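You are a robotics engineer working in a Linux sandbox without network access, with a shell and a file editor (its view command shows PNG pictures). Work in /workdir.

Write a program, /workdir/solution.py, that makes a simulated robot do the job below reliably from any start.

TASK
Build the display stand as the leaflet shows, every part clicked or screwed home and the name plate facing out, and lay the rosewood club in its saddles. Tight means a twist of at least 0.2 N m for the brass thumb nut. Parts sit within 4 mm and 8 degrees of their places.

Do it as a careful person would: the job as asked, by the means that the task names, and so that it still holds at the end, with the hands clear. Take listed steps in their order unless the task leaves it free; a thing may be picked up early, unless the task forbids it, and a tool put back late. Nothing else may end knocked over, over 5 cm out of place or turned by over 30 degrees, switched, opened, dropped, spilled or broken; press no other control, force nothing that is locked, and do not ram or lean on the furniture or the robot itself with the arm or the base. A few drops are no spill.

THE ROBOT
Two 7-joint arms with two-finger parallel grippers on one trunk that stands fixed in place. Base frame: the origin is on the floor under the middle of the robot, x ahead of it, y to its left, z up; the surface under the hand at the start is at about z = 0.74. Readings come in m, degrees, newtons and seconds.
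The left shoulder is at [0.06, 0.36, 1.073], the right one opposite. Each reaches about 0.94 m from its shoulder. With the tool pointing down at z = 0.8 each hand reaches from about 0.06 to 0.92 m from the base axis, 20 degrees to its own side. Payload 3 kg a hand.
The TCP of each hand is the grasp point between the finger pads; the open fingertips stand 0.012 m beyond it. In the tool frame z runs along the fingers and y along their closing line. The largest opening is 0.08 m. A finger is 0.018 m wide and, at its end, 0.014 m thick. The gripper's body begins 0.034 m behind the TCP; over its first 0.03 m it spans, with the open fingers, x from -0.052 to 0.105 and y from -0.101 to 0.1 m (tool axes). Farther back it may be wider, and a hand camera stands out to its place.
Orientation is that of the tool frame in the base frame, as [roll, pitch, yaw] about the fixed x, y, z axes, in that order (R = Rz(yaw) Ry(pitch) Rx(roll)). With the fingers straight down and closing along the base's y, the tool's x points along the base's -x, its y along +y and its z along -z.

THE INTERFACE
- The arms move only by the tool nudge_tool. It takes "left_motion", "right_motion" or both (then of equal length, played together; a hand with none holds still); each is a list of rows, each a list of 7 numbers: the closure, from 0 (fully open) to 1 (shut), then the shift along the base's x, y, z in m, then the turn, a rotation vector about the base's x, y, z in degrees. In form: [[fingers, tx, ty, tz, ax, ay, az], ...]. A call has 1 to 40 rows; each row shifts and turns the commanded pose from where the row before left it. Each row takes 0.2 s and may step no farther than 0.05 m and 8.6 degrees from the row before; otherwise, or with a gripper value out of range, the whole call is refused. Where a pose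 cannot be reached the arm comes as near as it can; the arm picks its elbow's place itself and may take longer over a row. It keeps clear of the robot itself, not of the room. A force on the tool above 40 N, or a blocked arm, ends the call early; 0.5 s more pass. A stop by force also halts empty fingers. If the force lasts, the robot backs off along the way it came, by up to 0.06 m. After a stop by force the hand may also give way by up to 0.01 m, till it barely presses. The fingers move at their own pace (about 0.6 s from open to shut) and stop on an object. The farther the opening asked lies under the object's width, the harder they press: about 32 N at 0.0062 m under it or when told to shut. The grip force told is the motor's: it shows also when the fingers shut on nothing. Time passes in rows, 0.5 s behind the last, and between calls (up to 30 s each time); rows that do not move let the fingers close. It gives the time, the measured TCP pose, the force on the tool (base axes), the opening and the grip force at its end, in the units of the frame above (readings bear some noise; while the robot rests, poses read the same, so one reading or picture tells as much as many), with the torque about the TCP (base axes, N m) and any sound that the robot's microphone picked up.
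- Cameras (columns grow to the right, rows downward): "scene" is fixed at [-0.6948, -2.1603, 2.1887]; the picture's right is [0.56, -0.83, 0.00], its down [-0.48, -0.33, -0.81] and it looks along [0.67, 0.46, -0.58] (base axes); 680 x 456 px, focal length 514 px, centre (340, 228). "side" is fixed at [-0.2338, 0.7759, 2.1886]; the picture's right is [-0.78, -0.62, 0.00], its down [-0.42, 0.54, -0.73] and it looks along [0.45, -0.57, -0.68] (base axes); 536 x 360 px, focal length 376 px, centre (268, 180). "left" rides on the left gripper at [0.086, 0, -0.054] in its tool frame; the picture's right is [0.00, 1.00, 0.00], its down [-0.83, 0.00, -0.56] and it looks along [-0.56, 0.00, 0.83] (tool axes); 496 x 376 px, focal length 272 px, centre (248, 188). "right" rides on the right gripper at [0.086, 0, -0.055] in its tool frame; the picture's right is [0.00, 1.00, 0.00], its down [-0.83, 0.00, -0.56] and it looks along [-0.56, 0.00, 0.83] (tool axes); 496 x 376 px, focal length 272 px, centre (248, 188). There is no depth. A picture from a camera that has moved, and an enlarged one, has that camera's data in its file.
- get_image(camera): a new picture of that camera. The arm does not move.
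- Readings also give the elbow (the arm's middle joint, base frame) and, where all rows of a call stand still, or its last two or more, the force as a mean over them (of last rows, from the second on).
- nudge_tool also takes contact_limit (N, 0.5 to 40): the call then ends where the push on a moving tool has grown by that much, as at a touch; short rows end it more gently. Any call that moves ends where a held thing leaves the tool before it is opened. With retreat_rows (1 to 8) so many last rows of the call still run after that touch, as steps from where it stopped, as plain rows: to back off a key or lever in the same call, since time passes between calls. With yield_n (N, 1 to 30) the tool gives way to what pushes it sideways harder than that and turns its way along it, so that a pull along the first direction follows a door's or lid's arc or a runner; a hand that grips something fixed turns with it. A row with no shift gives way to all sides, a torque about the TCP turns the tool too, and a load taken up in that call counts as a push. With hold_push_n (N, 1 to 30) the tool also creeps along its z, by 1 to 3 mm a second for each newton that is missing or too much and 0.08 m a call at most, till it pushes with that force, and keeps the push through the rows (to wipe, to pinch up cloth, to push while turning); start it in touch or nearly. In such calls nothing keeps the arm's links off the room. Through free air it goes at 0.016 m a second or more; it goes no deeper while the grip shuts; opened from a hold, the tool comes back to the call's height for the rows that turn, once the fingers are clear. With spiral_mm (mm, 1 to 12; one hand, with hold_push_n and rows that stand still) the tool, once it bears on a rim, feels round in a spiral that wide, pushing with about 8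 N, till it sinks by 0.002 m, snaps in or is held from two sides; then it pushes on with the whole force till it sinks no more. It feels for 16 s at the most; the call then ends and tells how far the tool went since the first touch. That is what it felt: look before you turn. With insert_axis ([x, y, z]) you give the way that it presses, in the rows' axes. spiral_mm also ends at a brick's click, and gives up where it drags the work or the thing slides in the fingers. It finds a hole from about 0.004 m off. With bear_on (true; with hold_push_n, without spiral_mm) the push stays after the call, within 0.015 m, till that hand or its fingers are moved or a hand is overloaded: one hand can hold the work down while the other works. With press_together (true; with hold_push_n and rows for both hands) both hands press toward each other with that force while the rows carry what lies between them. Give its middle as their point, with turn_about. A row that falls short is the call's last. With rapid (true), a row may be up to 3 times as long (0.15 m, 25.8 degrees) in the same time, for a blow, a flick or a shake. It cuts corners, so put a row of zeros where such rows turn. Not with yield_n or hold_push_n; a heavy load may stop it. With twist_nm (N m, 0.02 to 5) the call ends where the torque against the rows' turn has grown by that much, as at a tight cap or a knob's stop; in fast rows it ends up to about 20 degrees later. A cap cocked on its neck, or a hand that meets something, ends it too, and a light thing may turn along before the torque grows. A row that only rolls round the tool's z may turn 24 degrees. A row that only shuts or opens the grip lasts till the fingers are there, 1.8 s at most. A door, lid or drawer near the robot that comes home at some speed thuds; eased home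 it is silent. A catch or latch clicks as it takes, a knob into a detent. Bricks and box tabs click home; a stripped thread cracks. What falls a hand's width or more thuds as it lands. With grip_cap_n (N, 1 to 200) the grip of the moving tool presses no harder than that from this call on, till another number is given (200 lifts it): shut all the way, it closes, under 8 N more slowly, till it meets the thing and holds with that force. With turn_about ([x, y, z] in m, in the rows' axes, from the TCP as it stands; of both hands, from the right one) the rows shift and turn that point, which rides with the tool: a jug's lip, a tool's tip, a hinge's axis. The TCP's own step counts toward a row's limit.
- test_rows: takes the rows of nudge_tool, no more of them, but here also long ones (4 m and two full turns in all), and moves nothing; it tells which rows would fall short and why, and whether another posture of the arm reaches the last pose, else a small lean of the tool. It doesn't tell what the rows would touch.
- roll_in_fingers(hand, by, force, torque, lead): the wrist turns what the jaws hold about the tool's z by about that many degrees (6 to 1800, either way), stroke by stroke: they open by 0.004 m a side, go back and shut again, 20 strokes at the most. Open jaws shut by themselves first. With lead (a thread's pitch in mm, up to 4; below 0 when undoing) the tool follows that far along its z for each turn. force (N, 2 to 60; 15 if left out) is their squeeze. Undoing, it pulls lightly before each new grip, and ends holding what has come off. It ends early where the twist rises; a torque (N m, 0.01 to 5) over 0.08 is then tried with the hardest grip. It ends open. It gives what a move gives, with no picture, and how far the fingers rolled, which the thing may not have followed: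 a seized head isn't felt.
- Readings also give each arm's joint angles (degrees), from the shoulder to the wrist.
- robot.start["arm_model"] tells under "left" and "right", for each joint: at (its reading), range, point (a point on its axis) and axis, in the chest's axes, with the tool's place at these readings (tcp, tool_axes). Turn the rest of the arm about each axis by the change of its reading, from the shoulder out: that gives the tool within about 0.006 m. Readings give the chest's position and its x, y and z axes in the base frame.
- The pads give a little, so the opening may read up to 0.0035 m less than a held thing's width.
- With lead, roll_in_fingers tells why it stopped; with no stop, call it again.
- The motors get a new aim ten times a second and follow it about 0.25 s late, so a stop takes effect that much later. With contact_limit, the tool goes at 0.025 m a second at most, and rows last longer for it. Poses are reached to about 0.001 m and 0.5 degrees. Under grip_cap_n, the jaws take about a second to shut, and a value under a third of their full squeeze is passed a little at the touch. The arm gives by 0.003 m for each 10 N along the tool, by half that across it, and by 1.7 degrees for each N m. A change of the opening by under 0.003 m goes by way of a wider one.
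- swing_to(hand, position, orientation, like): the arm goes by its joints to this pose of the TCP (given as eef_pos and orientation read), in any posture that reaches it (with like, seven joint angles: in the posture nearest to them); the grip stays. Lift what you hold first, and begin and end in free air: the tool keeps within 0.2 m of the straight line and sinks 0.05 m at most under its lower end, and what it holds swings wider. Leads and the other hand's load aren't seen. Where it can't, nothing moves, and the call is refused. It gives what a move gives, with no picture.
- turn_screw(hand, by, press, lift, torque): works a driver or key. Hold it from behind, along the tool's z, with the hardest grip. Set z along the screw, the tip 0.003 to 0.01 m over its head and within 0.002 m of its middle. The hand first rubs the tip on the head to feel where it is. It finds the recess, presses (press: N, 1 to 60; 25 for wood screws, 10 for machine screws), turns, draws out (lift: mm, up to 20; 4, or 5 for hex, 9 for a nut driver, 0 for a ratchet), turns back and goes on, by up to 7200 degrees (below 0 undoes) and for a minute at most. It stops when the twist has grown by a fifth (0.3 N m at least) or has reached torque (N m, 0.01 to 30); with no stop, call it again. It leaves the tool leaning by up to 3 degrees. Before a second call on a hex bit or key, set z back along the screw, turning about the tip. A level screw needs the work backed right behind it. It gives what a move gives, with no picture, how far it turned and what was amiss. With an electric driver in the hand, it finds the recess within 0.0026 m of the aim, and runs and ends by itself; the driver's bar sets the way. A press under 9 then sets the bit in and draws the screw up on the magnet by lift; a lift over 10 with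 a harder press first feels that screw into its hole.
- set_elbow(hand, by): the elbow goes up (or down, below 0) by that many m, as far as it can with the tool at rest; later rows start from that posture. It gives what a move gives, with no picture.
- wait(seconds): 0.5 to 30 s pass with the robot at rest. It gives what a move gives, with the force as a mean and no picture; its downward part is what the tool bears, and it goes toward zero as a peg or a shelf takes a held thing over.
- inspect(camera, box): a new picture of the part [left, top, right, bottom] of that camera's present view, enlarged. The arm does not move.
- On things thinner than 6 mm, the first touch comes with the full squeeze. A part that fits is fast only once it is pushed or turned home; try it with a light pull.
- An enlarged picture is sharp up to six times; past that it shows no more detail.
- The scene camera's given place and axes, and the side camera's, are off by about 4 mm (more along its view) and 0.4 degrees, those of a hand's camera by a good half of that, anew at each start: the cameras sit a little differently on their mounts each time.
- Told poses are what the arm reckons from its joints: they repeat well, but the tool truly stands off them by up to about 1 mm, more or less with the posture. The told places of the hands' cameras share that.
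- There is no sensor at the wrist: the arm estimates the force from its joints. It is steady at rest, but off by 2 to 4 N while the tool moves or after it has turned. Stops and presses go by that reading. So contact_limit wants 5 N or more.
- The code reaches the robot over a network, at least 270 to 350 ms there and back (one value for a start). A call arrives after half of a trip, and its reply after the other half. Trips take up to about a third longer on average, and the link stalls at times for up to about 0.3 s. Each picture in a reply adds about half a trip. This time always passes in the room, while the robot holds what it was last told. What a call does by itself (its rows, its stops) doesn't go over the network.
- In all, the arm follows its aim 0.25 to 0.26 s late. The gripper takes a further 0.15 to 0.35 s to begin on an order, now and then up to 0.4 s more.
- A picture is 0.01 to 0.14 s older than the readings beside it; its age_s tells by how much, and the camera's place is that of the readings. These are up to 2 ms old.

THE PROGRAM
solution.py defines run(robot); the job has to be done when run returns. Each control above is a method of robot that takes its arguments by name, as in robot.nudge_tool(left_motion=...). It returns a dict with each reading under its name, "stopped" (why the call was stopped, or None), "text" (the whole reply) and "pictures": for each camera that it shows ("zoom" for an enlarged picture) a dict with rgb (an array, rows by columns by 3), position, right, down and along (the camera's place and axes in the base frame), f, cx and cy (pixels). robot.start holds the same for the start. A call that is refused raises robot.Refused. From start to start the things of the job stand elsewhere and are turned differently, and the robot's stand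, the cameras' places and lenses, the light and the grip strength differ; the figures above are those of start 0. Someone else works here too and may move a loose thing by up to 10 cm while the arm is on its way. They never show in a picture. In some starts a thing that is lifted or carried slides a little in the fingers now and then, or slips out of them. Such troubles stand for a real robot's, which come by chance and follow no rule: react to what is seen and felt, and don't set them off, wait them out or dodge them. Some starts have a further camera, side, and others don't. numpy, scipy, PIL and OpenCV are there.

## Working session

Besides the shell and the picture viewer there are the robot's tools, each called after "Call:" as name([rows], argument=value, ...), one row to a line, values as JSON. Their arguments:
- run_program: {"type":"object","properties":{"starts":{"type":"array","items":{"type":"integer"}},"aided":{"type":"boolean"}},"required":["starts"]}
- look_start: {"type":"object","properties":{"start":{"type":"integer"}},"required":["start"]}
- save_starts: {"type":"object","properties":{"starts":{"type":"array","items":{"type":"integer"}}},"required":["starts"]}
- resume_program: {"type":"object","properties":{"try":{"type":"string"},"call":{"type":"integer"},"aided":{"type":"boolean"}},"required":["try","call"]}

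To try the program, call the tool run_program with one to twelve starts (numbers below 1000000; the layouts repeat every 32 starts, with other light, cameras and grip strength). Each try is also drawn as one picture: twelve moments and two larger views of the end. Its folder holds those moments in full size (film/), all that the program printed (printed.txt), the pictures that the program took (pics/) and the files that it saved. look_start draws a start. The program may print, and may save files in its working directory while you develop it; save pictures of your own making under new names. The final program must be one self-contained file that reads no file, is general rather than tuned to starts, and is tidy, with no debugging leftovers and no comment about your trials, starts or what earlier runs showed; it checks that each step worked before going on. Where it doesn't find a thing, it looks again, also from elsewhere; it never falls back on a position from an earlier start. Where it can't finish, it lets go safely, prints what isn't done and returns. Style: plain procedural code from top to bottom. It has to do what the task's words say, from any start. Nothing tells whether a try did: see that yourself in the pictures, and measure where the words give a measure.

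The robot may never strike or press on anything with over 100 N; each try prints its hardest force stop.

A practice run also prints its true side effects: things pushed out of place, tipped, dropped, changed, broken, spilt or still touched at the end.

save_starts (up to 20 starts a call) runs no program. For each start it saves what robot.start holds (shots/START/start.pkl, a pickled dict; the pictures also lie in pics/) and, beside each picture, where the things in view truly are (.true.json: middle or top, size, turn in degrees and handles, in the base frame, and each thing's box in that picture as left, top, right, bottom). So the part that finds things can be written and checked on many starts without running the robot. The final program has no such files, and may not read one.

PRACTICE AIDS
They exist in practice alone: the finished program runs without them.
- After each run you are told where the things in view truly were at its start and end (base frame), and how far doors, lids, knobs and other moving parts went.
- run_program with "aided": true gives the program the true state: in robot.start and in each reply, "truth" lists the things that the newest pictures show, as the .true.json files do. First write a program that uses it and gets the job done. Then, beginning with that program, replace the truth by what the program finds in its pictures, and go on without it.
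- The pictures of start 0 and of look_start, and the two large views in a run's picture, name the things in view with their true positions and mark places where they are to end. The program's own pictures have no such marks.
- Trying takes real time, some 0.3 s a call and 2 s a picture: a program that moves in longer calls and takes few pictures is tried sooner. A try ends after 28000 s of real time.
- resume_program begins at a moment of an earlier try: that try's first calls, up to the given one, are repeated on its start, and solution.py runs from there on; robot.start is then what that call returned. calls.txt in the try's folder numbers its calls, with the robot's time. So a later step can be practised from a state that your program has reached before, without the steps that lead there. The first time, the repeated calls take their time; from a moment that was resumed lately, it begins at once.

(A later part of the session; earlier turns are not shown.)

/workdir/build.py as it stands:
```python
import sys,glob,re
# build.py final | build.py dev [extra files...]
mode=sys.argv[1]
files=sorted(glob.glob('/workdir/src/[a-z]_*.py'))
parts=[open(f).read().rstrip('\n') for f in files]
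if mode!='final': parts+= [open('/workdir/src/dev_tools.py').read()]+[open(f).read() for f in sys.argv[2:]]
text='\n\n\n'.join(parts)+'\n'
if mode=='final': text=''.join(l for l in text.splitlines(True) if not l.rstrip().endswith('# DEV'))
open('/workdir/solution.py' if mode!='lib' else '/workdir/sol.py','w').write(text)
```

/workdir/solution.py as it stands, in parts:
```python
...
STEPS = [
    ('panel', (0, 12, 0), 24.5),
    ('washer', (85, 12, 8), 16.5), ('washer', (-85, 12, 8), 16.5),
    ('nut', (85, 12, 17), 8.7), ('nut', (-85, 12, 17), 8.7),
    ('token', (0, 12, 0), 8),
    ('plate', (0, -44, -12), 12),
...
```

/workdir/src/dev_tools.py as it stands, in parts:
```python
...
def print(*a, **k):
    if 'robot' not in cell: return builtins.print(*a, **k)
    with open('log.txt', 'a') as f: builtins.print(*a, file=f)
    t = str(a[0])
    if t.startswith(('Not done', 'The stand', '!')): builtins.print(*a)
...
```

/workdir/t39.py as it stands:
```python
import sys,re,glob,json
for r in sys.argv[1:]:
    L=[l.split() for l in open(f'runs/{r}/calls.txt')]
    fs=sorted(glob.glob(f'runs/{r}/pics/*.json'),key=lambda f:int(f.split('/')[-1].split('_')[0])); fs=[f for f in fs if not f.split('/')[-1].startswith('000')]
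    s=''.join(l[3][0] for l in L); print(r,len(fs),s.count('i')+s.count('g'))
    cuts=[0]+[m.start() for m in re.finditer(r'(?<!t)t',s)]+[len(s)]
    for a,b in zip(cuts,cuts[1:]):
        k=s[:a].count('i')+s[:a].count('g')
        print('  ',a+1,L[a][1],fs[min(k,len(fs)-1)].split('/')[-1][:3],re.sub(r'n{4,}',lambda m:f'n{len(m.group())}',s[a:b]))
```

```bash
cd /workdir && cp solution.py dev_047.py && cp final_v1.py solution.py && grep -n "STEPS" src/*.py | cut -c1-200; sed -n '/^def survey()/,/^def survey_again/p' src/g_looking.py; sed -n 1,8p runs/047_start205/log.txt | cut -c1-400; echo; sed -n 1,22p runs/043_start193/log.txt | cut -c1-140
```

```text
src/b_shapes.py:264:STEPS = [
src/dev_tools.py:116:    for kind, foot, _ in ALL_STEPS:
src/dev_tools.py:124:ALL_STEPS = list(STEPS)
src/g_looking.py:70:    lacking = FIXTURES[1:] + [kind for kind, _, _ in STEPS]
src/h_steps.py:403:    for kind, foot, depth in STEPS[len(cell['done']):]:
src/h_steps.py:420:    left = [kind for kind, _, _ in STEPS[len(cell['done']):]]
def survey():
    """Sets up both cameras and finds all things of the job; tells whether the plinth was among them."""
    for hand in HANDS:
        park(hand)
    cell['overview'] = views = []
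    for hand in HANDS:
        stops = [stop for stop in lookouts(NEAR_ROWS) if stop[0] == hand]
        for _, pose in stops[1:4]:
            travel(hand, pose)
            if calibrate(hand) > 0.8:
                break
        views += tour(stops)
    if not find_plinth(views):
        return False
    lacking = FIXTURES[1:] + [kind for kind, _, _ in STEPS]
    for rows in [(min(cell['stand']['pose'][0, 3] + 0.11, 0.76), -5)], FURTHER_ROWS:
        if lacking:
            views += tour(lookouts(rows)[::-1])
            take_in_table(views)
            for thing in search(views, lacking):
                lacking.remove(thing['kind'])
    heights = [thing['pose'][2, 3] - np.array(thing['model']['floors']) * MM for thing in cell['things']]
    cell['table'] += np.median([min(options - cell['table'], key=abs) for options in heights])
    for thing in cell['things']:
        set_on_floor(thing)
    cell['at first'] = loose_and_mounted()
    report()  # DEV
    return True


def survey_again():
table 0.7401551945230599 top [ 0.548 -0.492] [1.224 0.768]
    plinth [814.1 145.1 764.2] -90.9 (0.53, 0.72)
    leaflet [1083.3  101.7  740.2] -88.6 (0.83, 1.06)
    panel [ 787.2 -178.9  751.2] 0.2 (0.83, 0.88)
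    brass tray [ 761.7 -220.4  740.2] -89.7 (0.55, 0.71)
    pillar tray [758.6 503.5 740.2] -90.6 (0.64, 0.65)
    washer [ 764.  -343.2  740.2] 0.0 (0.84, 0.96)
    washer [ 688.4 -385.1  740.2] -0.0 (0.83, 0.96)

table 0.7402395525369814 top [ 0.452 -0.684] [1.22  0.568]
    plinth [718.7 -60.2 764.2] -89.7 (0.66, 0.74)
    leaflet [963.8 -57.7 740.2] -89.6 (0.75, 0.94)
    panel [ 683.6 -380.7  751.2] 0.1 (0.88, 0.92)
    club [546.8 -66.6 740.2] -89.7 (0.79, 0.91)
    brass tray [ 658.2 -421.3  740.2] -89.4 (0.61, 0.67)
    pillar tray [654.7 313.  740.2] -93.8 (0.67, 0.66)
    large saddle [667.3 279.4 744.2] 86.2 (0.84, 1.08)
    plate [539.7 319.3 744.2] 86.3 (0.87, 1.05)
    token [473.1 310.3 740.2] 36.3 (0.8, 1.0)
    nut [ 464.6 -483.5  740.2] -0.0 (0.75, 0.99)
    small saddle [652.6 444.9 740.2] 100.7 (0.71, 0.98)
    concho [ 519.3 -573.8  740.2] -0.0 (0.72, 0.97)
    nut [ 465.6 -234.3  740.2] -0.0 (0.73, 0.97)
    washer [ 808.2 -563.9  740.2] -0.0 (0.84, 0.96)
    washer [ 824.6 -312.1  740.2] -0.0 (0.83, 0.95)
    concho [ 872.3 -419.6  740.2] -0.0 (0.71, 0.92)
    slim pillar [882.7 230.9 740.2] 155.6 (0.48, 0.8)
    stout pillar [824.5 147.4 740.2] 88.9 (0.6, 0.69)
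STEP panel (0, 12, 0) 101.8 00:51:08
   snapshot 53 
  plan right seat 0.0 [ 0.6836 -0.3807  0.7512] [ 0. -0.  0.] [ 0.7307 -0.0601  0.7642] [90. -0. -0.] 0
```

```bash
cd /workdir && cat > t41.py <<'E'
import glob,re,sys
for f in sorted(glob.glob(f'runs/{sys.argv[1]}_*/log.txt')):
    for s in open(f).read().split('STEP '):
        if not s.startswith('nut'): continue
        st=re.findall(r'stroke (\d+) sum (\d+) (\d) (\S+) from (\S+) ?(?:off \[(.*?)\] yaw (\S+))?',s)
        if not st: print(f[14:17],'no strokes'); continue
        offs=[max(abs(float(v)) for v in x[5].split()) for x in st if x[5]]
        print(f[14:17],re.findall(r'strokes (.*)',s),st[-1][1],'votes',''.join(x[2] for x in st[-26:]),'max off',max(offs) if offs else None,'yaw',' '.join(x[6][:-2] for x in st[-12:]),'AGAIN' if 'again plinth' in s else '', 'STOP' if 'passed its limit' in s else '')
E
python t41.py 047
```

```text
183 ['-100 100 7.4'] 2498 votes 00000000101210000001001012 max off 1.0 yaw 52 52 51 51 51 50 50 49 49 49 48 48 AGAIN STOP
183 ['-100 100 7.6'] 2545 votes 00000010000001000000100012 max off 3.0 yaw 138 138 137 137 137 137 136 136 136 136 135 135 AGAIN STOP
186 ['-100 100 7.8'] 2207 votes 00000000000000000012123456 max off 2.0 yaw -40 -70 260 231 202 179 179 177 176 175 175 174  
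186 ['-100 100 7.8'] 2145 votes 00000000000000000000123456 max off 1.0 yaw 253 223 192 162 132 122 118 110 110 110 110 109  
187 ['-100 100 8.2'] 2412 votes 00000000000100121232123456 max off 1.0 yaw -55 -55 -55 -56 -56 -56 -56 -57 -57 -57 -58 -82  
187 ['-100 100 7.5'] 2217 votes 00000000000000001212343456 max off 2.0 yaw -35 -65 267 267 265 265 264 263 263 262 261 261  STOP
193 ['-100 100 8.2'] 2695 votes 12101210121210123210000100 max off 2.0 yaw 56 56 55 55 55 54 54 54 54 54 54 54  
193 ['-100 100 8.5'] 2752 votes 00000000010000000000000000 max off 1.0 yaw 199 199 199 199 198 198 198 198 198 197 197 197  
202 ['-100 100 8.1'] 2102 votes 00000000000000000000123456 max off 2.0 yaw -29 -59 271 240 211 180 152 152 151 151 150 129  
202 no strokes
204 ['-100 100 7.7'] 2115 votes 00000000000000000000123456 max off 1.0 yaw -75 255 226 196 166 136 109 108 108 107 106 106  
204 ['-100 100 8.3'] 2123 votes 00000000000000000000123456 max off 1.0 yaw -7 -37 -67 263 233 203 186 186 186 186 186 186  STOP
205 ['-20 70 7.2'] 2448 votes 00000000101001010010010101 max off 1.0 yaw 11 11 11 10 10 10 10 10 9 9 9 9  
205 ['-100 100 9.8'] 2297 votes 000000000000000010123456 max off 1.0 yaw 96 65 37 33 32 32 31 31 30 30 30 30  
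207 ['-100 100 7.3'] 2220 votes 00000000000000001012123456 max off 3.0 yaw 74 44 17 -12 -12 -13 -20 -20 -20 -20 -20 -20  
207 ['-100 100 8.1'] 2114 votes 00000000000000000000123456 max off 2.0 yaw 6 -24 -54 -85 246 216 200 199 198 182 182 182  
```

```bash
cd /workdir && sed -n '/STEP nut (-85/,$p' runs/047_start202/log.txt | grep -v "recognise\|snapshot" | cut -c1-210 | head -50; python build.py final && cp solution.py final_v2.py && python lint.py | grep -v "unused local"; diff final_v1.py final_v2.py | grep -c '^[<>]'; awk 'length>120' final_v2.py | wc -l; cp final_v1.py solution.py
```

```text
STEP nut (-85, 12, 17) 663.4 03:08:21
  plan right table 0.47 [ 0.6954 -0.3909  0.7446] [90.  0. -0.] [ 0.522  -0.14    0.7406] [75. -0.  0.] 0
      look nut v53 share 0.88 rating 0.88 moved [-1.4  0.1  0. ] [ 0. -0.  0.]
      look nut v54 share 0.84 rating 0.84 moved [ 0.4 -0.5 -0. ] [ 0. -0. -0.]
    carry 31 heights [53, 42, 39, 47, 47, 49, 41, 41]
    short [ 0.0023 -0.002   0.004 ] [-0.0506 -0.1935 -0.1997] [ 3.1 -5.7  9.6]
        truth wooden token [0.588, 0.353, 0.755] yaw -14.0 tilt 0
        truth name plate [0.544, 0.401, 0.764] yaw -90.0 tilt 0
        truth rosewood club [0.558, 0.089, 0.774] yaw -114.0 tilt 0
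        truth large saddle [0.674, 0.368, 0.756] yaw -91.0 tilt 0
      held nut v55 share 0.75 rating 0.75 moved [0.1 0.5 0.5] [-0.1 -0.9 -0. ]
    #289 690.4 08:42 nudge r contac=6 [ 522.8 -140.8  777.6] F [-1.9  1.5  0.2] gap 26.4 | stopped in row 3 (right hand): TOUCH
    #290 692.0 08:45 nudge r contac=6 [ 522.8 -140.3  776.2] F [ 1.9 -1.  -0.6] gap 26.4 | stopped in row 3 (right hand): TOUCH
    carry 51 heights [41, 41, 47, 47, 47, 39, 39, 53, 53, 47, 47, 41, 41]
      held nut v56 share 0.85 rating 0.85 moved [-0.2 -0.   0.2] [ 0.1 -0.6  0. ]
    #296 710.1 08:58 nudge r contac=6 [ 522.5 -510.7  755.9] F [ 2.9  1.7 -0.7] gap 26.2 | stopped in row 6 (right hand): TOUCH
  plan right table 0.43 [ 0.5216 -0.5111  0.7406] [30. -0.  0.] [ 0.522  -0.14    0.7406] [75. -0.  0.] 0
        truth brass thumb nut [0.522, -0.511, 0.748] yaw -112.0 tilt 0
      look nut v57 share 0.92 rating 0.92 moved [ 1.1 -0.2  0. ] [-0. -0. -0.]
      look nut v58 share 0.82 rating 0.82 moved [-0.3  0.1 -0. ] [-0. -0. -0.]
    carry 51 heights [41, 41, 41, 47, 53, 53, 42, 39, 46, 47, 47, 41, 41]
    #308 729.8 09:12 nudge r  [ 522.7 -511.3  781.1] F [ 0.6 -2.   0.1] gap 0.0 | stopped in row 1 (right hand): the held thing left the tool
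    short [-0.0001 -0.3708 -0.0002] [-0.0001  0.0001 45.1062] [ 0.6 -2.   0.1]
! SLIPPED nut 309 [ 0.5226 -0.5115  0.781 ] 0.0
! examine nut [ 0.5225 -0.5104] (array([ 0.5235, -0.5119,  0.7408]), 0)
  plan right table 0.43 [ 0.5235 -0.5119  0.7408] [30. -0. -0.] [ 0.522  -0.14    0.7406] [75. -0.  0.] 0
      look nut v62 share 0.91 rating 0.91 moved [ 0.4  0.1 -0. ] [ 0. -0. -0.]
      look nut v63 share 0.81 rating 0.81 moved [-0.6 -0.1 -0.1] [ 0. -0. -0.]
    carry 51 heights [41, 41, 41, 47, 53, 53, 42, 39, 46, 47, 47, 41, 41]
    short [0.0027 0.0011 0.0009] [-0.1323  0.3334  0.2004] [ 0.  -0.8 -0.4]
      held nut v64 share 0.80 rating 0.80 moved [-0.4  0.5  0.5] [-0.  -1.3  0. ]
    #328 782.5 09:47 nudge r contac=6 [ 523.2 -139.5  777. ] F [-0.6  0.4 -0.7] gap 25.9 | stopped in row 3 (right hand): TOUCH
    #329 784.4 09:49 nudge r contac=6 [ 523.  -138.6  772.9] F [ 1.1 -1.8 -1.4] gap 25.9 | stopped in row 5 (right hand): TOUCH
    carry 51 heights [41, 41, 47, 47, 47, 39, 39, 53, 53, 47, 47, 41, 41]
        truth rosewood club [0.556, 0.092, 0.774] yaw -115.0 tilt 0
      held nut v65 share 0.87 rating 0.87 moved [-0.1  0.   0.2] [-0.  -0.4 -0. ]
    #335 803.0 10:03 nudge r contac=6 [ 522.7 -510.1  754.7] F [ 0.5  0.1 -1.2] gap 25.9 | stopped in row 7 (right hand): TOUCH
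  plan right table 0.43 [ 0.5217 -0.5106  0.7406] [30. -0.  0.] [ 0.522  -0.14    0.7406] [75. -0.  0.] 0
      look nut v66 share 0.91 rating 0.91 moved [ 1.2 -0.9 -0. ] [-0. -0. -0.]
      look nut v67 share 0.83 rating 0.83 moved [-0.3 -0.   0.1] [-0. -0. -0.]
    carry 51 heights [41, 41, 41, 47, 53, 53, 42, 39, 46, 47, 47, 41, 41]
      held nut v68 share 0.76 rating 0.76 moved [-0.6  0.1  0.6] [ 0.  -1.1  0. ]
    #350 835.8 10:25 nudge r contac=6 [ 522.6 -140.   772.1] F [-0.3 -0.3 -1.1] gap 25.9 | stopped in row 5 (right hand): TOUCH
    #351 837.2 10:26 nudge r contac=6 [ 522.2 -139.8  771.9] F [-0.2 -1.4 -0.5] gap 25.9 | stopped in row 3 (right hand): TOUCH
    carry 51 heights [41, 41, 47, 47, 47, 39, 39, 53, 53, 47, 47, 41, 41]
      held nut v69 share 0.85 rating 0.85 moved [-0.1 -0.1  0.2] [-0.1 -0.3 -0. ]
    #357 855.9 10:40 nudge r contac=6 [ 523.3 -510.9  754.9] F [ 1.6  0.9 -0.7] gap 25.9 | stopped in row 7 (right hand): TOUCH
  plan right table 0.43 [ 0.5224 -0.5114  0.7406] [30. -0.  0.] [ 0.522  -0.14    0.7406] [75. -0.  0.] 0
      look nut v70 share 0.92 rating 0.92 moved [ 1.3 -0.2  0. ] [-0. -0. -0.]
      look nut v71 share 0.82 rating 0.82 moved [-0.7  0.1  0.1] [-0. -0. -0.]
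unused globals ['run']
long lines []
34
0
```

```bash
cd /workdir && cp final_v2.py solution.py && grep -c "DEV\|del STEPS" solution.py; tail -5 solution.py
```

```text
0
            let_go(part)
    for hand in HANDS:
        park(hand)
    left = [kind for kind, _, _ in STEPS[len(cell['done']):]]
    print('Not done: ' + ', '.join(left) if left else 'The stand is built and the club is on it.')
```

Call:
run_program(starts=[209,210,211,212,213,214,215,216,217,218])

```text
start 209: the program ran to its end; ended at 1600 s after 511 calls; force stops 0; side effects: none; picture: runs/048_start209/film.png
truly, at the start (base frame, m): walnut plinth middle [0.668, 0.043, 0.764], turned -84.0 degrees; red leather panel middle [0.633, -0.28, 0.755], turned 0.0 degrees; wooden token middle [0.423, 0.42, 0.751], turned 93.0 degrees; silver washer middle [0.482, -0.253, 0.748], turned 164.0 degrees; name plate middle [0.493, 0.402, 0.764], turned -90.0 degrees; silver washer middle [0.864, -0.296, 0.744], turned -21.0 degrees; rosewood club middle [0.496, 0.047, 0.774], turned -89.0 degrees; slim pillar middle [0.544, 0.356, 0.781], turned -83.0 degrees; brass thumb nut middle [0.454, -0.474, 0.748], turned 148.0 degrees; brass thumb nut middle [0.427, -0.389, 0.748], turned -4.0 degrees; silver concho middle [0.789, -0.463, 0.753], turned 8.0 degrees; stout pillar middle [0.876, 0.329, 0.777], turned -9.0 degrees; small saddle middle [0.699, 0.536, 0.752], turned -53.0 degrees; silver concho middle [0.418, -0.311, 0.753], turned -57.0 degrees; large saddle middle [0.623, 0.37, 0.756], turned -90.0 degrees; brass tray middle [0.608, -0.322, 0.747], turned -90.0 degrees
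truly, at the end (base frame, m): walnut plinth middle [0.668, 0.043, 0.764], turned -84.0 degrees; red leather panel middle [0.679, 0.045, 0.768], turned 96.0 degrees; wooden token middle [0.423, 0.42, 0.751], turned 93.0 degrees; silver washer middle [0.556, -0.034, 0.784], turned -133.0 degrees; name plate middle [0.493, 0.403, 0.764], turned -90.0 degrees; rosewood club middle [0.464, 0.07, 0.774], turned -96.0 degrees; slim pillar middle [0.544, 0.356, 0.781], turned -85.0 degrees; brass thumb nut middle [0.454, -0.474, 0.748], turned 148.0 degrees; brass thumb nut middle [0.427, -0.389, 0.748], turned -4.0 degrees; silver concho middle [0.789, -0.463, 0.753], turned 8.0 degrees; stout pillar middle [0.884, 0.362, 0.777], turned -2.0 degrees; small saddle middle [0.699, 0.536, 0.752], turned -53.0 degrees; silver concho middle [0.418, -0.311, 0.753], turned -57.0 degrees; large saddle middle [0.623, 0.37, 0.756], turned -90.0 degrees; pillar tray middle [0.608, 0.402, 0.748], turned -90.0 degrees
Not done: washer, nut, nut, token, plate, concho, concho, slim pillar, stout pillar, small saddle, large saddle, club

start 210: the program ran to its end; ended at 1903 s after 749 calls; force stops 0; side effects: none; picture: runs/048_start210/film.png
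truly, at the start (base frame, m): walnut plinth middle [0.621, 0.1, 0.764], turned -92.0 degrees; red leather panel middle [0.583, -0.23, 0.755], turned 0.0 degrees; wooden token middle [0.546, 0.621, 0.751], turned -58.0 degrees; silver washer middle [0.565, -0.413, 0.744], turned -175.0 degrees; name plate middle [0.443, 0.452, 0.764], turned -90.0 degrees; silver washer middle [0.759, -0.317, 0.744], turned 174.0 degrees; rosewood club middle [0.441, 0.086, 0.774], turned -90.0 degrees; slim pillar middle [0.673, 0.497, 0.782], turned -90.0 degrees; brass thumb nut middle [0.509, -0.42, 0.748], turned -30.0 degrees; brass thumb nut middle [0.369, -0.323, 0.748], turned 131.0 degrees; silver concho middle [0.432, -0.42, 0.753], turned -137.0 degrees; stout pillar middle [0.673, 0.417, 0.782], turned -90.0 degrees; small saddle middle [0.827, 0.548, 0.752], turned -5.0 degrees; silver concho middle [0.726, -0.428, 0.753], turned 36.0 degrees; large saddle middle [0.645, 0.608, 0.752], turned -57.0 degrees; brass tray middle [0.558, -0.272, 0.747], turned -90.0 degrees
truly, at the end (base frame, m): walnut plinth middle [0.619, 0.098, 0.764], turned -91.0 degrees; red leather panel middle [0.63, 0.098, 0.768], turned 89.0 degrees; wooden token middle [0.631, 0.098, 0.775], turned -92.0 degrees; silver washer middle [0.63, 0.013, 0.776], turned -152.0 degrees; name plate middle [0.575, 0.1, 0.772], turned -91.0 degrees; rosewood club middle [0.63, 0.12, 0.866], turned -92.0 degrees; slim pillar middle [0.635, 0.273, 0.79], turned -91.0 degrees; brass thumb nut middle [0.629, 0.013, 0.789], turned -134.0 degrees; stout pillar middle [0.626, -0.077, 0.79], turned -91.0 degrees; silver concho middle [0.574, -0.011, 0.768], turned 34.0 degrees; large saddle middle [0.626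, -0.077, 0.832], turned -91.0 degrees; pillar tray middle [0.558, 0.452, 0.748], turned -90.0 degrees
The stand is built and the club is on it.

start 211: the program ran to its end; ended at 2186 s after 870 calls; force stops 0; side effects: none; picture: runs/048_start211/film.png
truly, at the start (base frame, m): walnut plinth middle [0.65, -0.006, 0.764], turned -91.0 degrees; red leather panel middle [0.633, -0.33, 0.755], turned 0.0 degrees; wooden token middle [0.769, 0.181, 0.751], turned 56.0 degrees; silver washer middle [0.876, -0.285, 0.744], turned -66.0 degrees; name plate middle [0.485, 0.348, 0.764], turned -91.0 degrees; silver washer middle [0.53, -0.539, 0.744], turned 118.0 degrees; rosewood club middle [0.508, -0.01, 0.774], turned -90.0 degrees; slim pillar middle [0.511, 0.495, 0.777], turned -91.0 degrees; brass thumb nut middle [0.626, -0.51, 0.748], turned 78.0 degrees; brass thumb nut middle [0.429, -0.341, 0.748], turned -112.0 degrees; silver concho middle [0.427, -0.096, 0.753], turned 59.0 degrees; stout pillar middle [0.531, 0.356, 0.781], turned 74.0 degrees; small saddle middle [0.741, 0.518, 0.752], turned -88.0 degrees; large saddle middle [0.614, 0.313, 0.756], turned -91.0 degrees; pillar tray middle [0.6, 0.345, 0.748], turned -91.0 degrees; brass tray middle [0.608, -0.372, 0.747], turned -90.0 degrees
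truly, at the end (base frame, m): walnut plinth middle [0.651, -0.006, 0.764], turned -92.0 degrees; red leather panel middle [0.663, -0.006, 0.768], turned 88.0 degrees; wooden token middle [0.663, -0.007, 0.775], turned -93.0 degrees; silver washer middle [0.666, 0.078, 0.776], turned -40.0 degrees; name plate middle [0.607, -0.005, 0.772], turned -92.0 degrees; silver washer middle [0.66, -0.092, 0.776], turned 158.0 degrees; rosewood club middle [0.661, 0.016, 0.866], turned -92.0 degrees; slim pillar middle [0.668, 0.168, 0.79], turned -92.0 degrees; brass thumb nut middle [0.66, -0.092, 0.789], turned -76.0 degrees; brass thumb nut middle [0.665, 0.078, 0.789], turned -175.0 degrees; silver concho middle [0.612, 0.105, 0.768], turned 101.0 degrees; stout pillar middle [0.658, -0.182, 0.79], turned 89.0 degrees; small saddle middle [0.668, 0.168, 0.832], turned -92.0 degrees; silver concho middle [0.606, -0.115, 0.768], turned 70.0 degrees; large saddle middle [0.658, -0.182, 0.832], turned -92.0 degrees; brass tray middle [0.608, -0.372, 0.747], turned -90.0 degrees
The stand is built and the club is on it.

start 212: the program ran to its end; ended at 1981 s after 795 calls; force stops 0; side effects: none; picture: runs/048_start212/film.png
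truly, at the start (base frame, m): walnut plinth middle [0.586, 0.0, 0.764], turned -84.0 degrees; red leather panel middle [0.533, -0.33, 0.755], turned 0.0 degrees; wooden token middle [0.325, 0.194, 0.751], turned 128.0 degrees; silver washer middle [0.723, -0.294, 0.744], turned -23.0 degrees; name plate middle [0.393, 0.352, 0.764], turned -90.0 degrees; silver washer middle [0.6, -0.44, 0.748], turned -157.0 degrees; rosewood club middle [0.408, -0.01, 0.774], turned -90.0 degrees; slim pillar middle [0.626, 0.48, 0.777], turned 46.0 degrees; brass thumb nut middle [0.445, -0.52, 0.748], turned 52.0 degrees; brass thumb nut middle [0.595, -0.529, 0.748], turned 159.0 degrees; silver concho middle [0.318, -0.378, 0.753], turned 40.0 degrees; stout pillar middle [0.623, 0.317, 0.782], turned -90.0 degrees; small saddle middle [0.363, 0.479, 0.752], turned 90.0 degrees; silver concho middle [0.349, -0.488, 0.753], turned -135.0 degrees; large saddle middle [0.523, 0.32, 0.756], turned -90.0 degrees; brass tray middle [0.508, -0.372, 0.747], turned -90.0 degrees
truly, at the end (base frame, m): walnut plinth middle [0.586, -0.001, 0.764], turned -84.0 degrees; red leather panel middle [0.598, 0.0, 0.768], turned 96.0 degrees; wooden token middle [0.598, 0.0, 0.775], turned -84.0 degrees; silver washer middle [0.607, -0.085, 0.776], turned -22.0 degrees; name plate middle [0.542, -0.007, 0.772], turned -84.0 degrees; rosewood club middle [0.593, 0.022, 0.866], turned -84.0 degrees; slim pillar middle [0.578, 0.174, 0.79], turned 96.0 degrees; brass thumb nut middle [0.607, -0.084, 0.789], turned 55.0 degrees; stout pillar middle [0.617, -0.174, 0.79], turned -83.0 degrees; silver concho middle [0.556, -0.115, 0.768], turned -50.0 degrees; large saddle middle [0.617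, -0.174, 0.832], turned 96.0 degrees; brass tray middle [0.508, -0.372, 0.747], turned -90.0 degrees; pillar tray middle [0.508, 0.352, 0.748], turned -90.0 degrees
The stand is built and the club is on it.

start 213: the program ran to its end; ended at 2355 s after 906 calls; force stops 0; side effects: none; picture: runs/048_start213/film.png
truly, at the start (base frame, m): walnut plinth middle [0.764, 0.127, 0.764], turned -91.0 degrees; red leather panel middle [0.733, -0.18, 0.755], turned 0.0 degrees; wooden token middle [0.776, 0.606, 0.751], turned 74.0 degrees; silver washer middle [0.589, -0.357, 0.744], turned 136.0 degrees; name plate middle [0.593, 0.502, 0.764], turned -90.0 degrees; silver washer middle [0.794, -0.261, 0.748], turned -139.0 degrees; rosewood club middle [0.579, 0.151, 0.774], turned -92.0 degrees; slim pillar middle [0.928, 0.567, 0.777], turned 22.0 degrees; brass thumb nut middle [0.915, -0.336, 0.748], turned -11.0 degrees; brass thumb nut middle [0.528, -0.208, 0.748], turned -9.0 degrees; silver concho middle [0.645, -0.257, 0.757], turned -87.0 degrees; stout pillar middle [0.823, 0.467, 0.782], turned -90.0 degrees; small saddle middle [0.733, 0.552, 0.756], turned -90.0 degrees; silver concho middle [0.872, -0.112, 0.753], turned -50.0 degrees; large saddle middle [0.723, 0.47, 0.756], turned -90.0 degrees; brass tray middle [0.708, -0.222, 0.747], turned -90.0 degrees
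truly, at the end (base frame, m): walnut plinth middle [0.763, 0.127, 0.764], turned -91.0 degrees; red leather panel middle [0.776, 0.127, 0.768], turned 89.0 degrees; wooden token middle [0.776, 0.127, 0.775], turned -79.0 degrees; silver washer middle [0.775, 0.042, 0.776], turned 155.0 degrees; name plate middle [0.72, 0.127, 0.772], turned -91.0 degrees; silver washer middle [0.776, 0.212, 0.776], turned -109.0 degrees; rosewood club middle [0.774, 0.151, 0.866], turned -91.0 degrees; slim pillar middle [0.777, 0.302, 0.79], turned 89.0 degrees; brass thumb nut middle [0.775, 0.042, 0.789], turned -95.0 degrees; silver concho middle [0.72, 0.018, 0.768], turned -117.0 degrees; stout pillar middle [0.774, -0.048, 0.79], turned -90.0 degrees; small saddle middle [0.777, 0.302, 0.832], turned -91.0 degrees; large saddle middle [0.774, -0.048, 0.832], turned 89.0 degrees
The stand is built and the club is on it.

start 214: the program ran to its end; ended at 2503 s after 968 calls; force stops 0; side effects: none; picture: runs/048_start214/film.png
truly, at the start (base frame, m): walnut plinth middle [0.696, 0.14, 0.764], turned -89.0 degrees; red leather panel middle [0.683, -0.18, 0.755], turned 0.0 degrees; wooden token middle [0.548, 0.624, 0.751], turned -143.0 degrees; silver washer middle [0.793, -0.372, 0.744], turned 71.0 degrees; name plate middle [0.543, 0.502, 0.764], turned -90.0 degrees; silver washer middle [0.706, -0.253, 0.748], turned -22.0 degrees; rosewood club middle [0.558, 0.14, 0.774], turned -90.0 degrees; slim pillar middle [0.592, 0.477, 0.781], turned 69.0 degrees; brass thumb nut middle [0.563, -0.274, 0.752], turned -1.0 degrees; brass thumb nut middle [0.851, -0.252, 0.748], turned 61.0 degrees; silver concho middle [0.476, 0.01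, 0.753], turned 130.0 degrees; stout pillar middle [0.695, 0.667, 0.777], turned -130.0 degrees; small saddle middle [0.91, 0.574, 0.752], turned 94.0 degrees; silver concho middle [0.465, -0.102, 0.753], turned -4.0 degrees; large saddle middle [0.673, 0.47, 0.756], turned -90.0 degrees; brass tray middle [0.658, -0.222, 0.747], turned -90.0 degrees
truly, at the end (base frame, m): walnut plinth middle [0.697, 0.141, 0.764], turned -90.0 degrees; red leather panel middle [0.709, 0.141, 0.768], turned 90.0 degrees; wooden token middle [0.709, 0.14, 0.775], turned -90.0 degrees; silver washer middle [0.709, 0.055, 0.776], turned -46.0 degrees; name plate middle [0.653, 0.14, 0.772], turned -89.0 degrees; rosewood club middle [0.706, 0.163, 0.866], turned -90.0 degrees; slim pillar middle [0.707, 0.316, 0.79], turned 90.0 degrees; brass thumb nut middle [0.708, 0.226, 0.789], turned -163.0 degrees; brass thumb nut middle [0.709, 0.056, 0.789], turned -75.0 degrees; silver concho middle [0.656, 0.03, 0.768], turned 85.0 degrees; stout pillar middle [0.71, -0.034, 0.79], turned 91.0 degrees; small saddle middle [0.707, 0.316, 0.832], turned -90.0 degrees; silver concho middle [0.654, 0.25, 0.768], turned 71.0 degrees; large saddle middle [0.71, -0.034, 0.832], turned 90.0 degrees; pillar tray middle [0.658, 0.502, 0.748], turned -90.0 degrees
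The stand is built and the club is on it.

start 215: the program ran to its end; ended at 2398 s after 936 calls; force stops 0; side effects: none; picture: runs/048_start215/film.png
truly, at the start (base frame, m): walnut plinth middle [0.668, -0.01, 0.764], turned -90.0 degrees; red leather panel middle [0.633, -0.33, 0.755], turned 0.0 degrees; wooden token middle [0.422, 0.197, 0.751], turned -43.0 degrees; silver washer middle [0.511, -0.524, 0.744], turned 53.0 degrees; name plate middle [0.493, 0.352, 0.764], turned -90.0 degrees; silver washer middle [0.785, -0.258, 0.744], turned -12.0 degrees; rosewood club middle [0.508, -0.01, 0.774], turned -90.0 degrees; slim pillar middle [0.533, 0.369, 0.781], turned 125.0 degrees; brass thumb nut middle [0.425, -0.153, 0.748], turned 127.0 degrees; brass thumb nut middle [0.475, -0.305, 0.752], turned 156.0 degrees; silver concho middle [0.426, -0.244, 0.753], turned -52.0 degrees; stout pillar middle [0.786, 0.184, 0.777], turned -13.0 degrees; small saddle middle [0.774, 0.47, 0.752], turned 91.0 degrees; silver concho middle [0.726, -0.489, 0.753], turned -166.0 degrees; large saddle middle [0.623, 0.32, 0.756], turned -90.0 degrees; pillar tray middle [0.608, 0.352, 0.748], turned -90.0 degrees
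truly, at the end (base frame, m): walnut plinth middle [0.669, -0.008, 0.764], turned -90.0 degrees; red leather panel middle [0.681, -0.008, 0.768], turned 89.0 degrees; wooden token middle [0.681, -0.007, 0.775], turned -91.0 degrees; silver washer middle [0.681, -0.093, 0.776], turned 94.0 degrees; name plate middle [0.624, -0.008, 0.772], turned -90.0 degrees; rosewood club middle [0.678, 0.015, 0.866], turned -90.0 degrees; slim pillar middle [0.681, 0.167, 0.79], turned 90.0 degrees; brass thumb nut middle [0.68, -0.093, 0.789], turned -57.0 degrees; stout pillar middle [0.68, -0.183, 0.79], turned 90.0 degrees; silver concho middle [0.626, -0.118, 0.768], turned 178.0 degrees; large saddle middle [0.68, -0.183, 0.832], turned 89.0 degrees; brass tray middle [0.608, -0.372, 0.747], turned -90.0 degrees; pillar tray middle [0.608, 0.352, 0.748], turned -90.0 degrees
truly, parts that move: brown carton back bottom flap turns from 90 (shut) to 0 (open) degrees: 0 at the start, 0 to 0 on the way, 0 at the end; brown carton left bottom flap turns from 90 (shut) to 0 (open) degrees: 0 at the start, 0 to 0 on the way, 0 at the end
The stand is built and the club is on it.

start 216: the program ran to its end; ended at 1882 s after 759 calls; force stops 0; side effects: none; picture: runs/048_start216/film.png
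truly, at the start (base frame, m): walnut plinth middle [0.726, 0.006, 0.764], turned -88.0 degrees; red leather panel middle [0.683, -0.33, 0.755], turned 0.0 degrees; wooden token middle [0.623, 0.497, 0.751], turned 152.0 degrees; silver washer middle [0.512, -0.534, 0.744], turned -16.0 degrees; name plate middle [0.543, 0.352, 0.764], turned -90.0 degrees; silver washer middle [0.752, -0.526, 0.744], turned -32.0 degrees; rosewood club middle [0.558, -0.01, 0.774], turned -90.0 degrees; slim pillar middle [0.469, 0.202, 0.777], turned 153.0 degrees; brass thumb nut middle [0.537, -0.332, 0.752], turned -52.0 degrees; brass thumb nut middle [0.843, -0.209, 0.748], turned -18.0 degrees; silver concho middle [0.467, -0.374, 0.753], turned -52.0 degrees; stout pillar middle [0.773, 0.317, 0.782], turned -90.0 degrees; small saddle middle [0.758, 0.525, 0.752], turned -74.0 degrees; silver concho middle [0.599, -0.394, 0.757], turned -91.0 degrees; large saddle middle [0.673, 0.32, 0.756], turned -90.0 degrees; pillar tray middle [0.658, 0.352, 0.748], turned -90.0 degrees
truly, at the end (base frame, m): walnut plinth middle [0.726, 0.005, 0.764], turned -89.0 degrees; red leather panel middle [0.738, 0.005, 0.768], turned 91.0 degrees; wooden token middle [0.738, 0.006, 0.775], turned -89.0 degrees; silver washer middle [0.737, 0.089, 0.776], turned -18.0 degrees; name plate middle [0.682, 0.003, 0.772], turned -89.0 degrees; silver washer middle [0.74, -0.08, 0.776], turned -12.0 degrees; rosewood club middle [0.735, 0.027, 0.866], turned -89.0 degrees; slim pillar middle [0.734, 0.18, 0.79], turned 91.0 degrees; brass thumb nut middle [0.74, -0.08, 0.789], turned 108.0 degrees; brass thumb nut middle [0.736, 0.09, 0.789], turned -92.0 degrees; silver concho middle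 [0.682, 0.114, 0.768], turned -82.0 degrees; stout pillar middle [0.742, -0.17, 0.79], turned 91.0 degrees; small saddle middle [0.734, 0.18, 0.832], turned -89.0 degrees; silver concho middle [0.687, -0.106, 0.768], turned -90.0 degrees; large saddle middle [0.742, -0.17, 0.832], turned -89.0 degrees
The stand is built and the club is on it.

start 217: the program ran to its end; ended at 2315 s after 926 calls; force stops 0; side effects: none; picture: runs/048_start217/film.png
truly, at the start (base frame, m): walnut plinth middle [0.722, -0.002, 0.764], turned -89.0 degrees; red leather panel middle [0.683, -0.33, 0.755], turned 0.0 degrees; wooden token middle [0.818, 0.46, 0.751], turned -110.0 degrees; silver washer middle [0.842, -0.159, 0.744], turned 103.0 degrees; name plate middle [0.539, 0.364, 0.764], turned -93.0 degrees; silver washer middle [0.865, -0.492, 0.744], turned -158.0 degrees; rosewood club middle [0.515, -0.016, 0.774], turned -90.0 degrees; slim pillar middle [0.584, 0.51, 0.777], turned -108.0 degrees; brass thumb nut middle [0.548, -0.477, 0.748], turned -31.0 degrees; brass thumb nut middle [0.744, -0.516, 0.748], turned 9.0 degrees; silver concho middle [0.805, -0.418, 0.757], turned -169.0 degrees; stout pillar middle [0.586, 0.312, 0.781], turned 9.0 degrees; small saddle middle [0.661, 0.532, 0.752], turned -144.0 degrees; silver concho middle [0.468, -0.3, 0.753], turned 29.0 degrees; large saddle middle [0.667, 0.326, 0.756], turned -93.0 degrees; brass tray middle [0.658, -0.372, 0.747], turned -90.0 degrees
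truly, at the end (base frame, m): walnut plinth middle [0.723, -0.002, 0.764], turned -90.0 degrees; red leather panel middle [0.736, -0.001, 0.768], turned 90.0 degrees; wooden token middle [0.736, -0.001, 0.775], turned -91.0 degrees; silver washer middle [0.736, -0.086, 0.776], turned 146.0 degrees; name plate middle [0.68, -0.002, 0.772], turned -90.0 degrees; silver washer middle [0.735, 0.083, 0.776], turned -178.0 degrees; rosewood club middle [0.734, 0.02, 0.866], turned -90.0 degrees; slim pillar middle [0.734, 0.174, 0.79], turned -89.0 degrees; brass thumb nut middle [0.735, 0.084, 0.789], turned -170.0 degrees; brass thumb nut middle [0.736, -0.086, 0.789], turned -133.0 degrees; silver concho middle [0.682, -0.112, 0.768], turned -169.0 degrees; stout pillar middle [0.736, -0.176, 0.79], turned -90.0 degrees; small saddle middle [0.734, 0.174, 0.832], turned -90.0 degrees; silver concho middle [0.681, 0.108, 0.768], turned 149.0 degrees; large saddle middle [0.736, -0.176, 0.832], turned -89.0 degrees
The stand is built and the club is on it.

start 218: the program ran to its end; ended at 1733 s after 708 calls; force stops 0; side effects: none; picture: runs/048_start218/film.png
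truly, at the start (base frame, m): walnut plinth middle [0.655, 0.092, 0.764], turned -87.0 degrees; red leather panel middle [0.633, -0.23, 0.755], turned 0.0 degrees; wooden token middle [0.684, 0.583, 0.751], turned -127.0 degrees; silver washer middle [0.48, -0.39, 0.744], turned -166.0 degrees; name plate middle [0.493, 0.452, 0.764], turned -90.0 degrees; silver washer middle [0.561, -0.403, 0.744], turned 6.0 degrees; rosewood club middle [0.504, 0.085, 0.774], turned -90.0 degrees; slim pillar middle [0.537, 0.564, 0.777], turned 22.0 degrees; brass thumb nut middle [0.709, -0.336, 0.752], turned 148.0 degrees; brass thumb nut middle [0.675, -0.424, 0.748], turned -95.0 degrees; silver concho middle [0.425, -0.203, 0.753], turned -86.0 degrees; stout pillar middle [0.425, 0.505, 0.778], turned 72.0 degrees; small saddle middle [0.845, 0.546, 0.752], turned 84.0 degrees; silver concho middle [0.47, -0.445, 0.753], turned -86.0 degrees; large saddle middle [0.623, 0.42, 0.756], turned -90.0 degrees; brass tray middle [0.608, -0.272, 0.747], turned -90.0 degrees
truly, at the end (base frame, m): walnut plinth middle [0.653, 0.093, 0.764], turned -87.0 degrees; red leather panel middle [0.665, 0.093, 0.768], turned 93.0 degrees; wooden token middle [0.666, 0.093, 0.775], turned -89.0 degrees; name plate middle [0.609, 0.091, 0.772], turned -88.0 degrees; silver washer middle [0.669, 0.008, 0.776], turned 20.0 degrees; rosewood club middle [0.663, 0.116, 0.866], turned -88.0 degrees; slim pillar middle [0.657, 0.268, 0.79], turned -87.0 degrees; brass thumb nut middle [0.669, 0.008, 0.789], turned 153.0 degrees; stout pillar middle [0.673, -0.082, 0.79], turned 93.0 degrees; small saddle middle [0.657, 0.268, 0.832], turned 92.0 degrees; silver concho middle [0.616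, -0.019, 0.768], turned -69.0 degrees; large saddle middle [0.673, -0.082, 0.832], turned -87.0 degrees; pillar tray middle [0.608, 0.452, 0.748], turned -90.0 degrees
The stand is built and the club is on it.
```

```bash
cd /workdir && python t39.py 048_start209 048_start213 | cut -c1-260; sed -n '/^def sight_held/,/^$/p;/^def still_there/,/^$/p' src/g_looking.py; sed -n '/^def nudges_for/,/^def lettering/p' src/e_finding.py; sed -n '/^def fit(/,/^def edge_count/p' src/d_vision.py
```

```text
048_start209 195 195
   1 2.9 008 nnsnniniingngngngngngnnniniingngngngngngngngngnngngngn
   55 132.4 073 ttninin5gngin5gi
   77 177.6 099 ttninin4gngin5gins
   100 247.9 127 ttninin7ininingngngngngngngngngnsngngngngngngngngngnininininininininininininninini
   187 520.9 229 ttn5inini
   199 552.2 238 ttnininini
   209 587.1 253 ttn5inini
   221 618.6 262 ttnininini
   231 640.7 272 ttnininini
   241 673.0 283 ttnininini
   251 708.1 294 ttnininini
   261 739.4 309 ttn5inini
   273 771.7 317 ttninininininini
   289 846.1 339 ttn5inini
   301 886.3 352 ttn5inini
   313 927.3 365 ttn5inininininingngngngngngngngngnngngngngngngngngngnininininininininininininninininininins
   407 1231.2 461 tttnininini
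   418 1278.1 476 ttn5ininininini
   436 1363.4 495 ttn5inini
   448 1397.1 503 ttnininini
   458 1431.6 514 ttnininini
   468 1466.5 524 ttninin5inini
   484 1514.2 541 ttnininini
   494 1548.6 551 ttninin5ininins
048_start213 200 200
   1 3.7 008 nnsnniniingngngngngngnnniniingngngngngngngngngnngngngn
   55 130.2 073 ttninin5in5s
   73 180.5 095 ttninin4gngin5gin
   95 224.8 121 ttninin5gngin5gi
   117 269.0 145 ttninin5in5s
   135 312.7 166 ttninin4gngin5gi
   156 375.2 190 ttninin5gngin130inngn
   306 806.0 354 ttninin5in5
   323 854.8 372 ttninin4gngin147inng
   488 1311.5 545 ttninin5gngin5gininini
   516 1376.7 574 ttninin6inini
   533 1446.0 592 ttninin4gngin8gnininin
   563 1505.5 622 ttninin4gngin6g
   584 1553.9 644 ttninin4in5s
   601 1600.1 661 ttninin4gngin6g
   622 1645.8 683 ttninin7ininins
   642 1729.3 709 ttn6ininins
   657 1791.7 725 ttn6ininins
   672 1837.4 736 tttnininninnnininin5snnnin4
   704 1925.9 768 ttninin5in5s
   722 1969.5 786 ttninin5gngin5g
   743 2013.0 808 ttninin5gngin5g
   764 2054.0 829 ttninin4gngin5g
   784 2092.1 849 ttninin5gngin5gniiiniiiniiinnisninins
   827 2192.5 893 ttninin4gngin4gniiiniiiniiinnininins
   867 2275.4 934 ttninin4gngin4gniiiniiiniiinnininins
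def still_there(hand, part):
    """Takes a close picture of a part at rest and corrects its pose; tells whether it is in the picture."""
    model, views = part['model'], [take_view(hand, corners(part, 0.012))]
    doubt, nudges = (4, 4, 0.3, 0.01, 0.01, spin_doubt(model)), nudges_for(model)
    if lean(part['pose']) > 1 or part['kind'] == 'club':
        doubt, nudges = (1, 1, 1, 0.5, 0.5, spin_doubt(model) / 4), []
    pose, share = fit(part, views, others_than(part), doubt, (5, 3, 1.5, 1), nudges)
    note('look', part, pose, share, share, views)  # DEV
    if share > 0.45:
        part['pose'] = pose
    return share > (0.2 if 'faint' in part else 0.45)

def sight_held(part, view, hidden_behind=()):
    """Corrects the pose of a held part, which may have slid down or swung in the fingers; tells whether it shows."""
    grasp, others, spin = tool(part['hand']), others_than(part) + list(hidden_behind), spin_doubt(part['model'])
    if part['kind'] == 'club':  # so near the camera that it fills the picture
        return True
    pose, share = fit(part, [view], others, (2, 2, 0.7, 1, 1, min(spin, 1)), (4, 2.5, 1.5, 1, 0.7))
    depths = np.arange(0, room_to_slide(part, inverse(part['held'])) + 0.002, 0.003)
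    slides = [inverse(part['pose']) @ shifted(grasp, -depth * UP) @ frame(rotation=turn('y', swing)) @ part['held']
              for depth, swing in itertools.product(depths, (0, -6, 6, -12, 12))]
    slid, better = fit(part, [view], others, (2, 2, 2, 3, 3, min(spin, 3)), (3, 2, 1.2, 0.7), slides * (share < 0.7))
    if better > share + 0.12:
        print('      SLID', part['kind'], round(share, 2), round(better, 2))  # DEV
        pose, share = slid, better
    note('held', part, pose, share, share, [view])  # DEV
    if share > 0.45:
        part['pose'], part['held'] = pose, inverse(grasp) @ pose
    return share > 0.45
def nudges_for(model):
    """Further poses to begin a fit from: shifted ones for an angular shape, turned ones for a lettered round one."""
    if model['lathe']:
        return [frame(rotation=turn('z', spin)) for spin in range(30, model['period'], 30)]
    offsets = [(5, 0, 0), (0, 6, 0)] + [(18, 0, 0)] * int(span(model) > 0.4)
    return [frame(np.array(offset) * way * MM) for offset in offsets for way in (1, -1)]


def spin_doubt(model):
    return np.degrees(0.006 / span(model)) if model['period'] else 0.01


def lettering(plate, views, others):
def fit(thing, views, others, doubt, reaches=(4, 2.5, 1.5, 1), nudges=()):
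    """The pose near the thing's own that suits the views best, and the share of its edges that show there.

    nudges are further poses to begin from, given in the thing's own frame.
    """
    def shown_at(pose):
        return [(view, *visible_edges(dict(thing, pose=pose), view, others)) for view in views]

    shown, fits = shown_at(thing['pose']), []
    for start in [thing['pose']] + [thing['pose'] @ nudge for nudge in nudges]:
        turned = np.linalg.norm(turn_between(thing['pose'], start)) > 10
        fits.append(draw_onto(start, shown_at(start) if turned else shown, doubt, reaches))
    return max(fits, key=lambda found: found[1])


def edge_count(thing, views, others):
```

View /workdir/runs/048_start209/film.png

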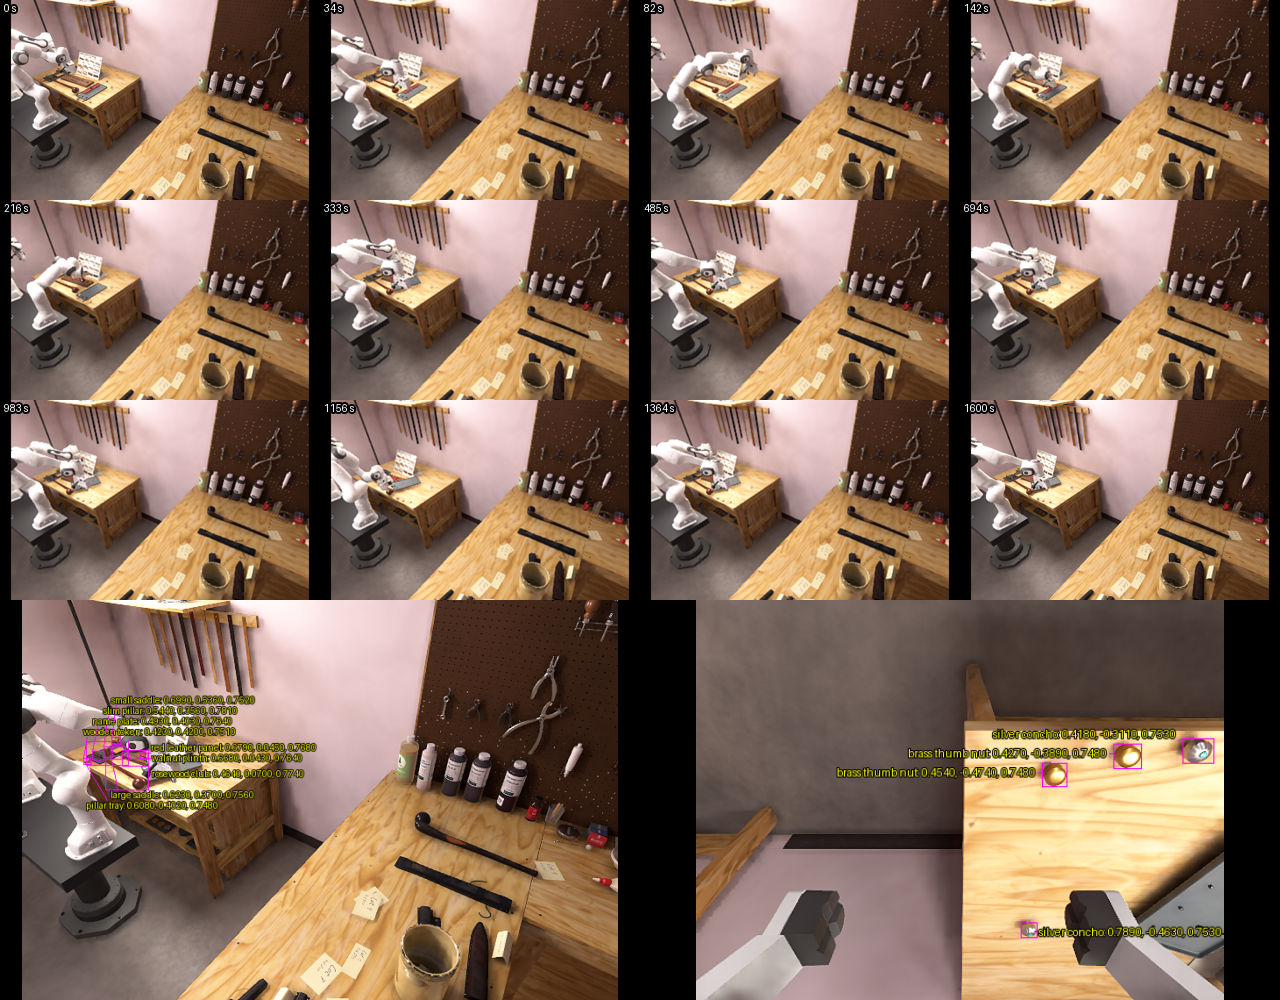

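```bash
cd /workdir && cat > t42.py <<'E'
import cv2,numpy as np,glob,sys
def sheet(run,idx,name,cols=5):
    fs=sorted(glob.glob(f'runs/{run}/pics/*.png'),key=lambda f:int(f.split('/')[-1].split('_')[0])); t=[]
    for lo,hi in idx:
        for f in fs:
            n=int(f.split('/')[-1].split('_')[0])
            if lo<=n<=hi:
                im=cv2.resize(cv2.imread(f),(330,250),interpolation=cv2.INTER_AREA); cv2.putText(im,str(n),(4,20),0,0.7,(0,255,0),2); t.append(im)
    t+=[t[0]*0]*(-len(t)%cols); cv2.imwrite(name,np.vstack([np.hstack(t[i:i+cols]) for i in range(0,len(t),cols)]))
sheet('048_start209',[(127,142),(224,246),(551,570)],'m.png')
sheet('048_start213',[(545,573)],'m2.png')
E
python t42.py
```

```text
(no output)
```

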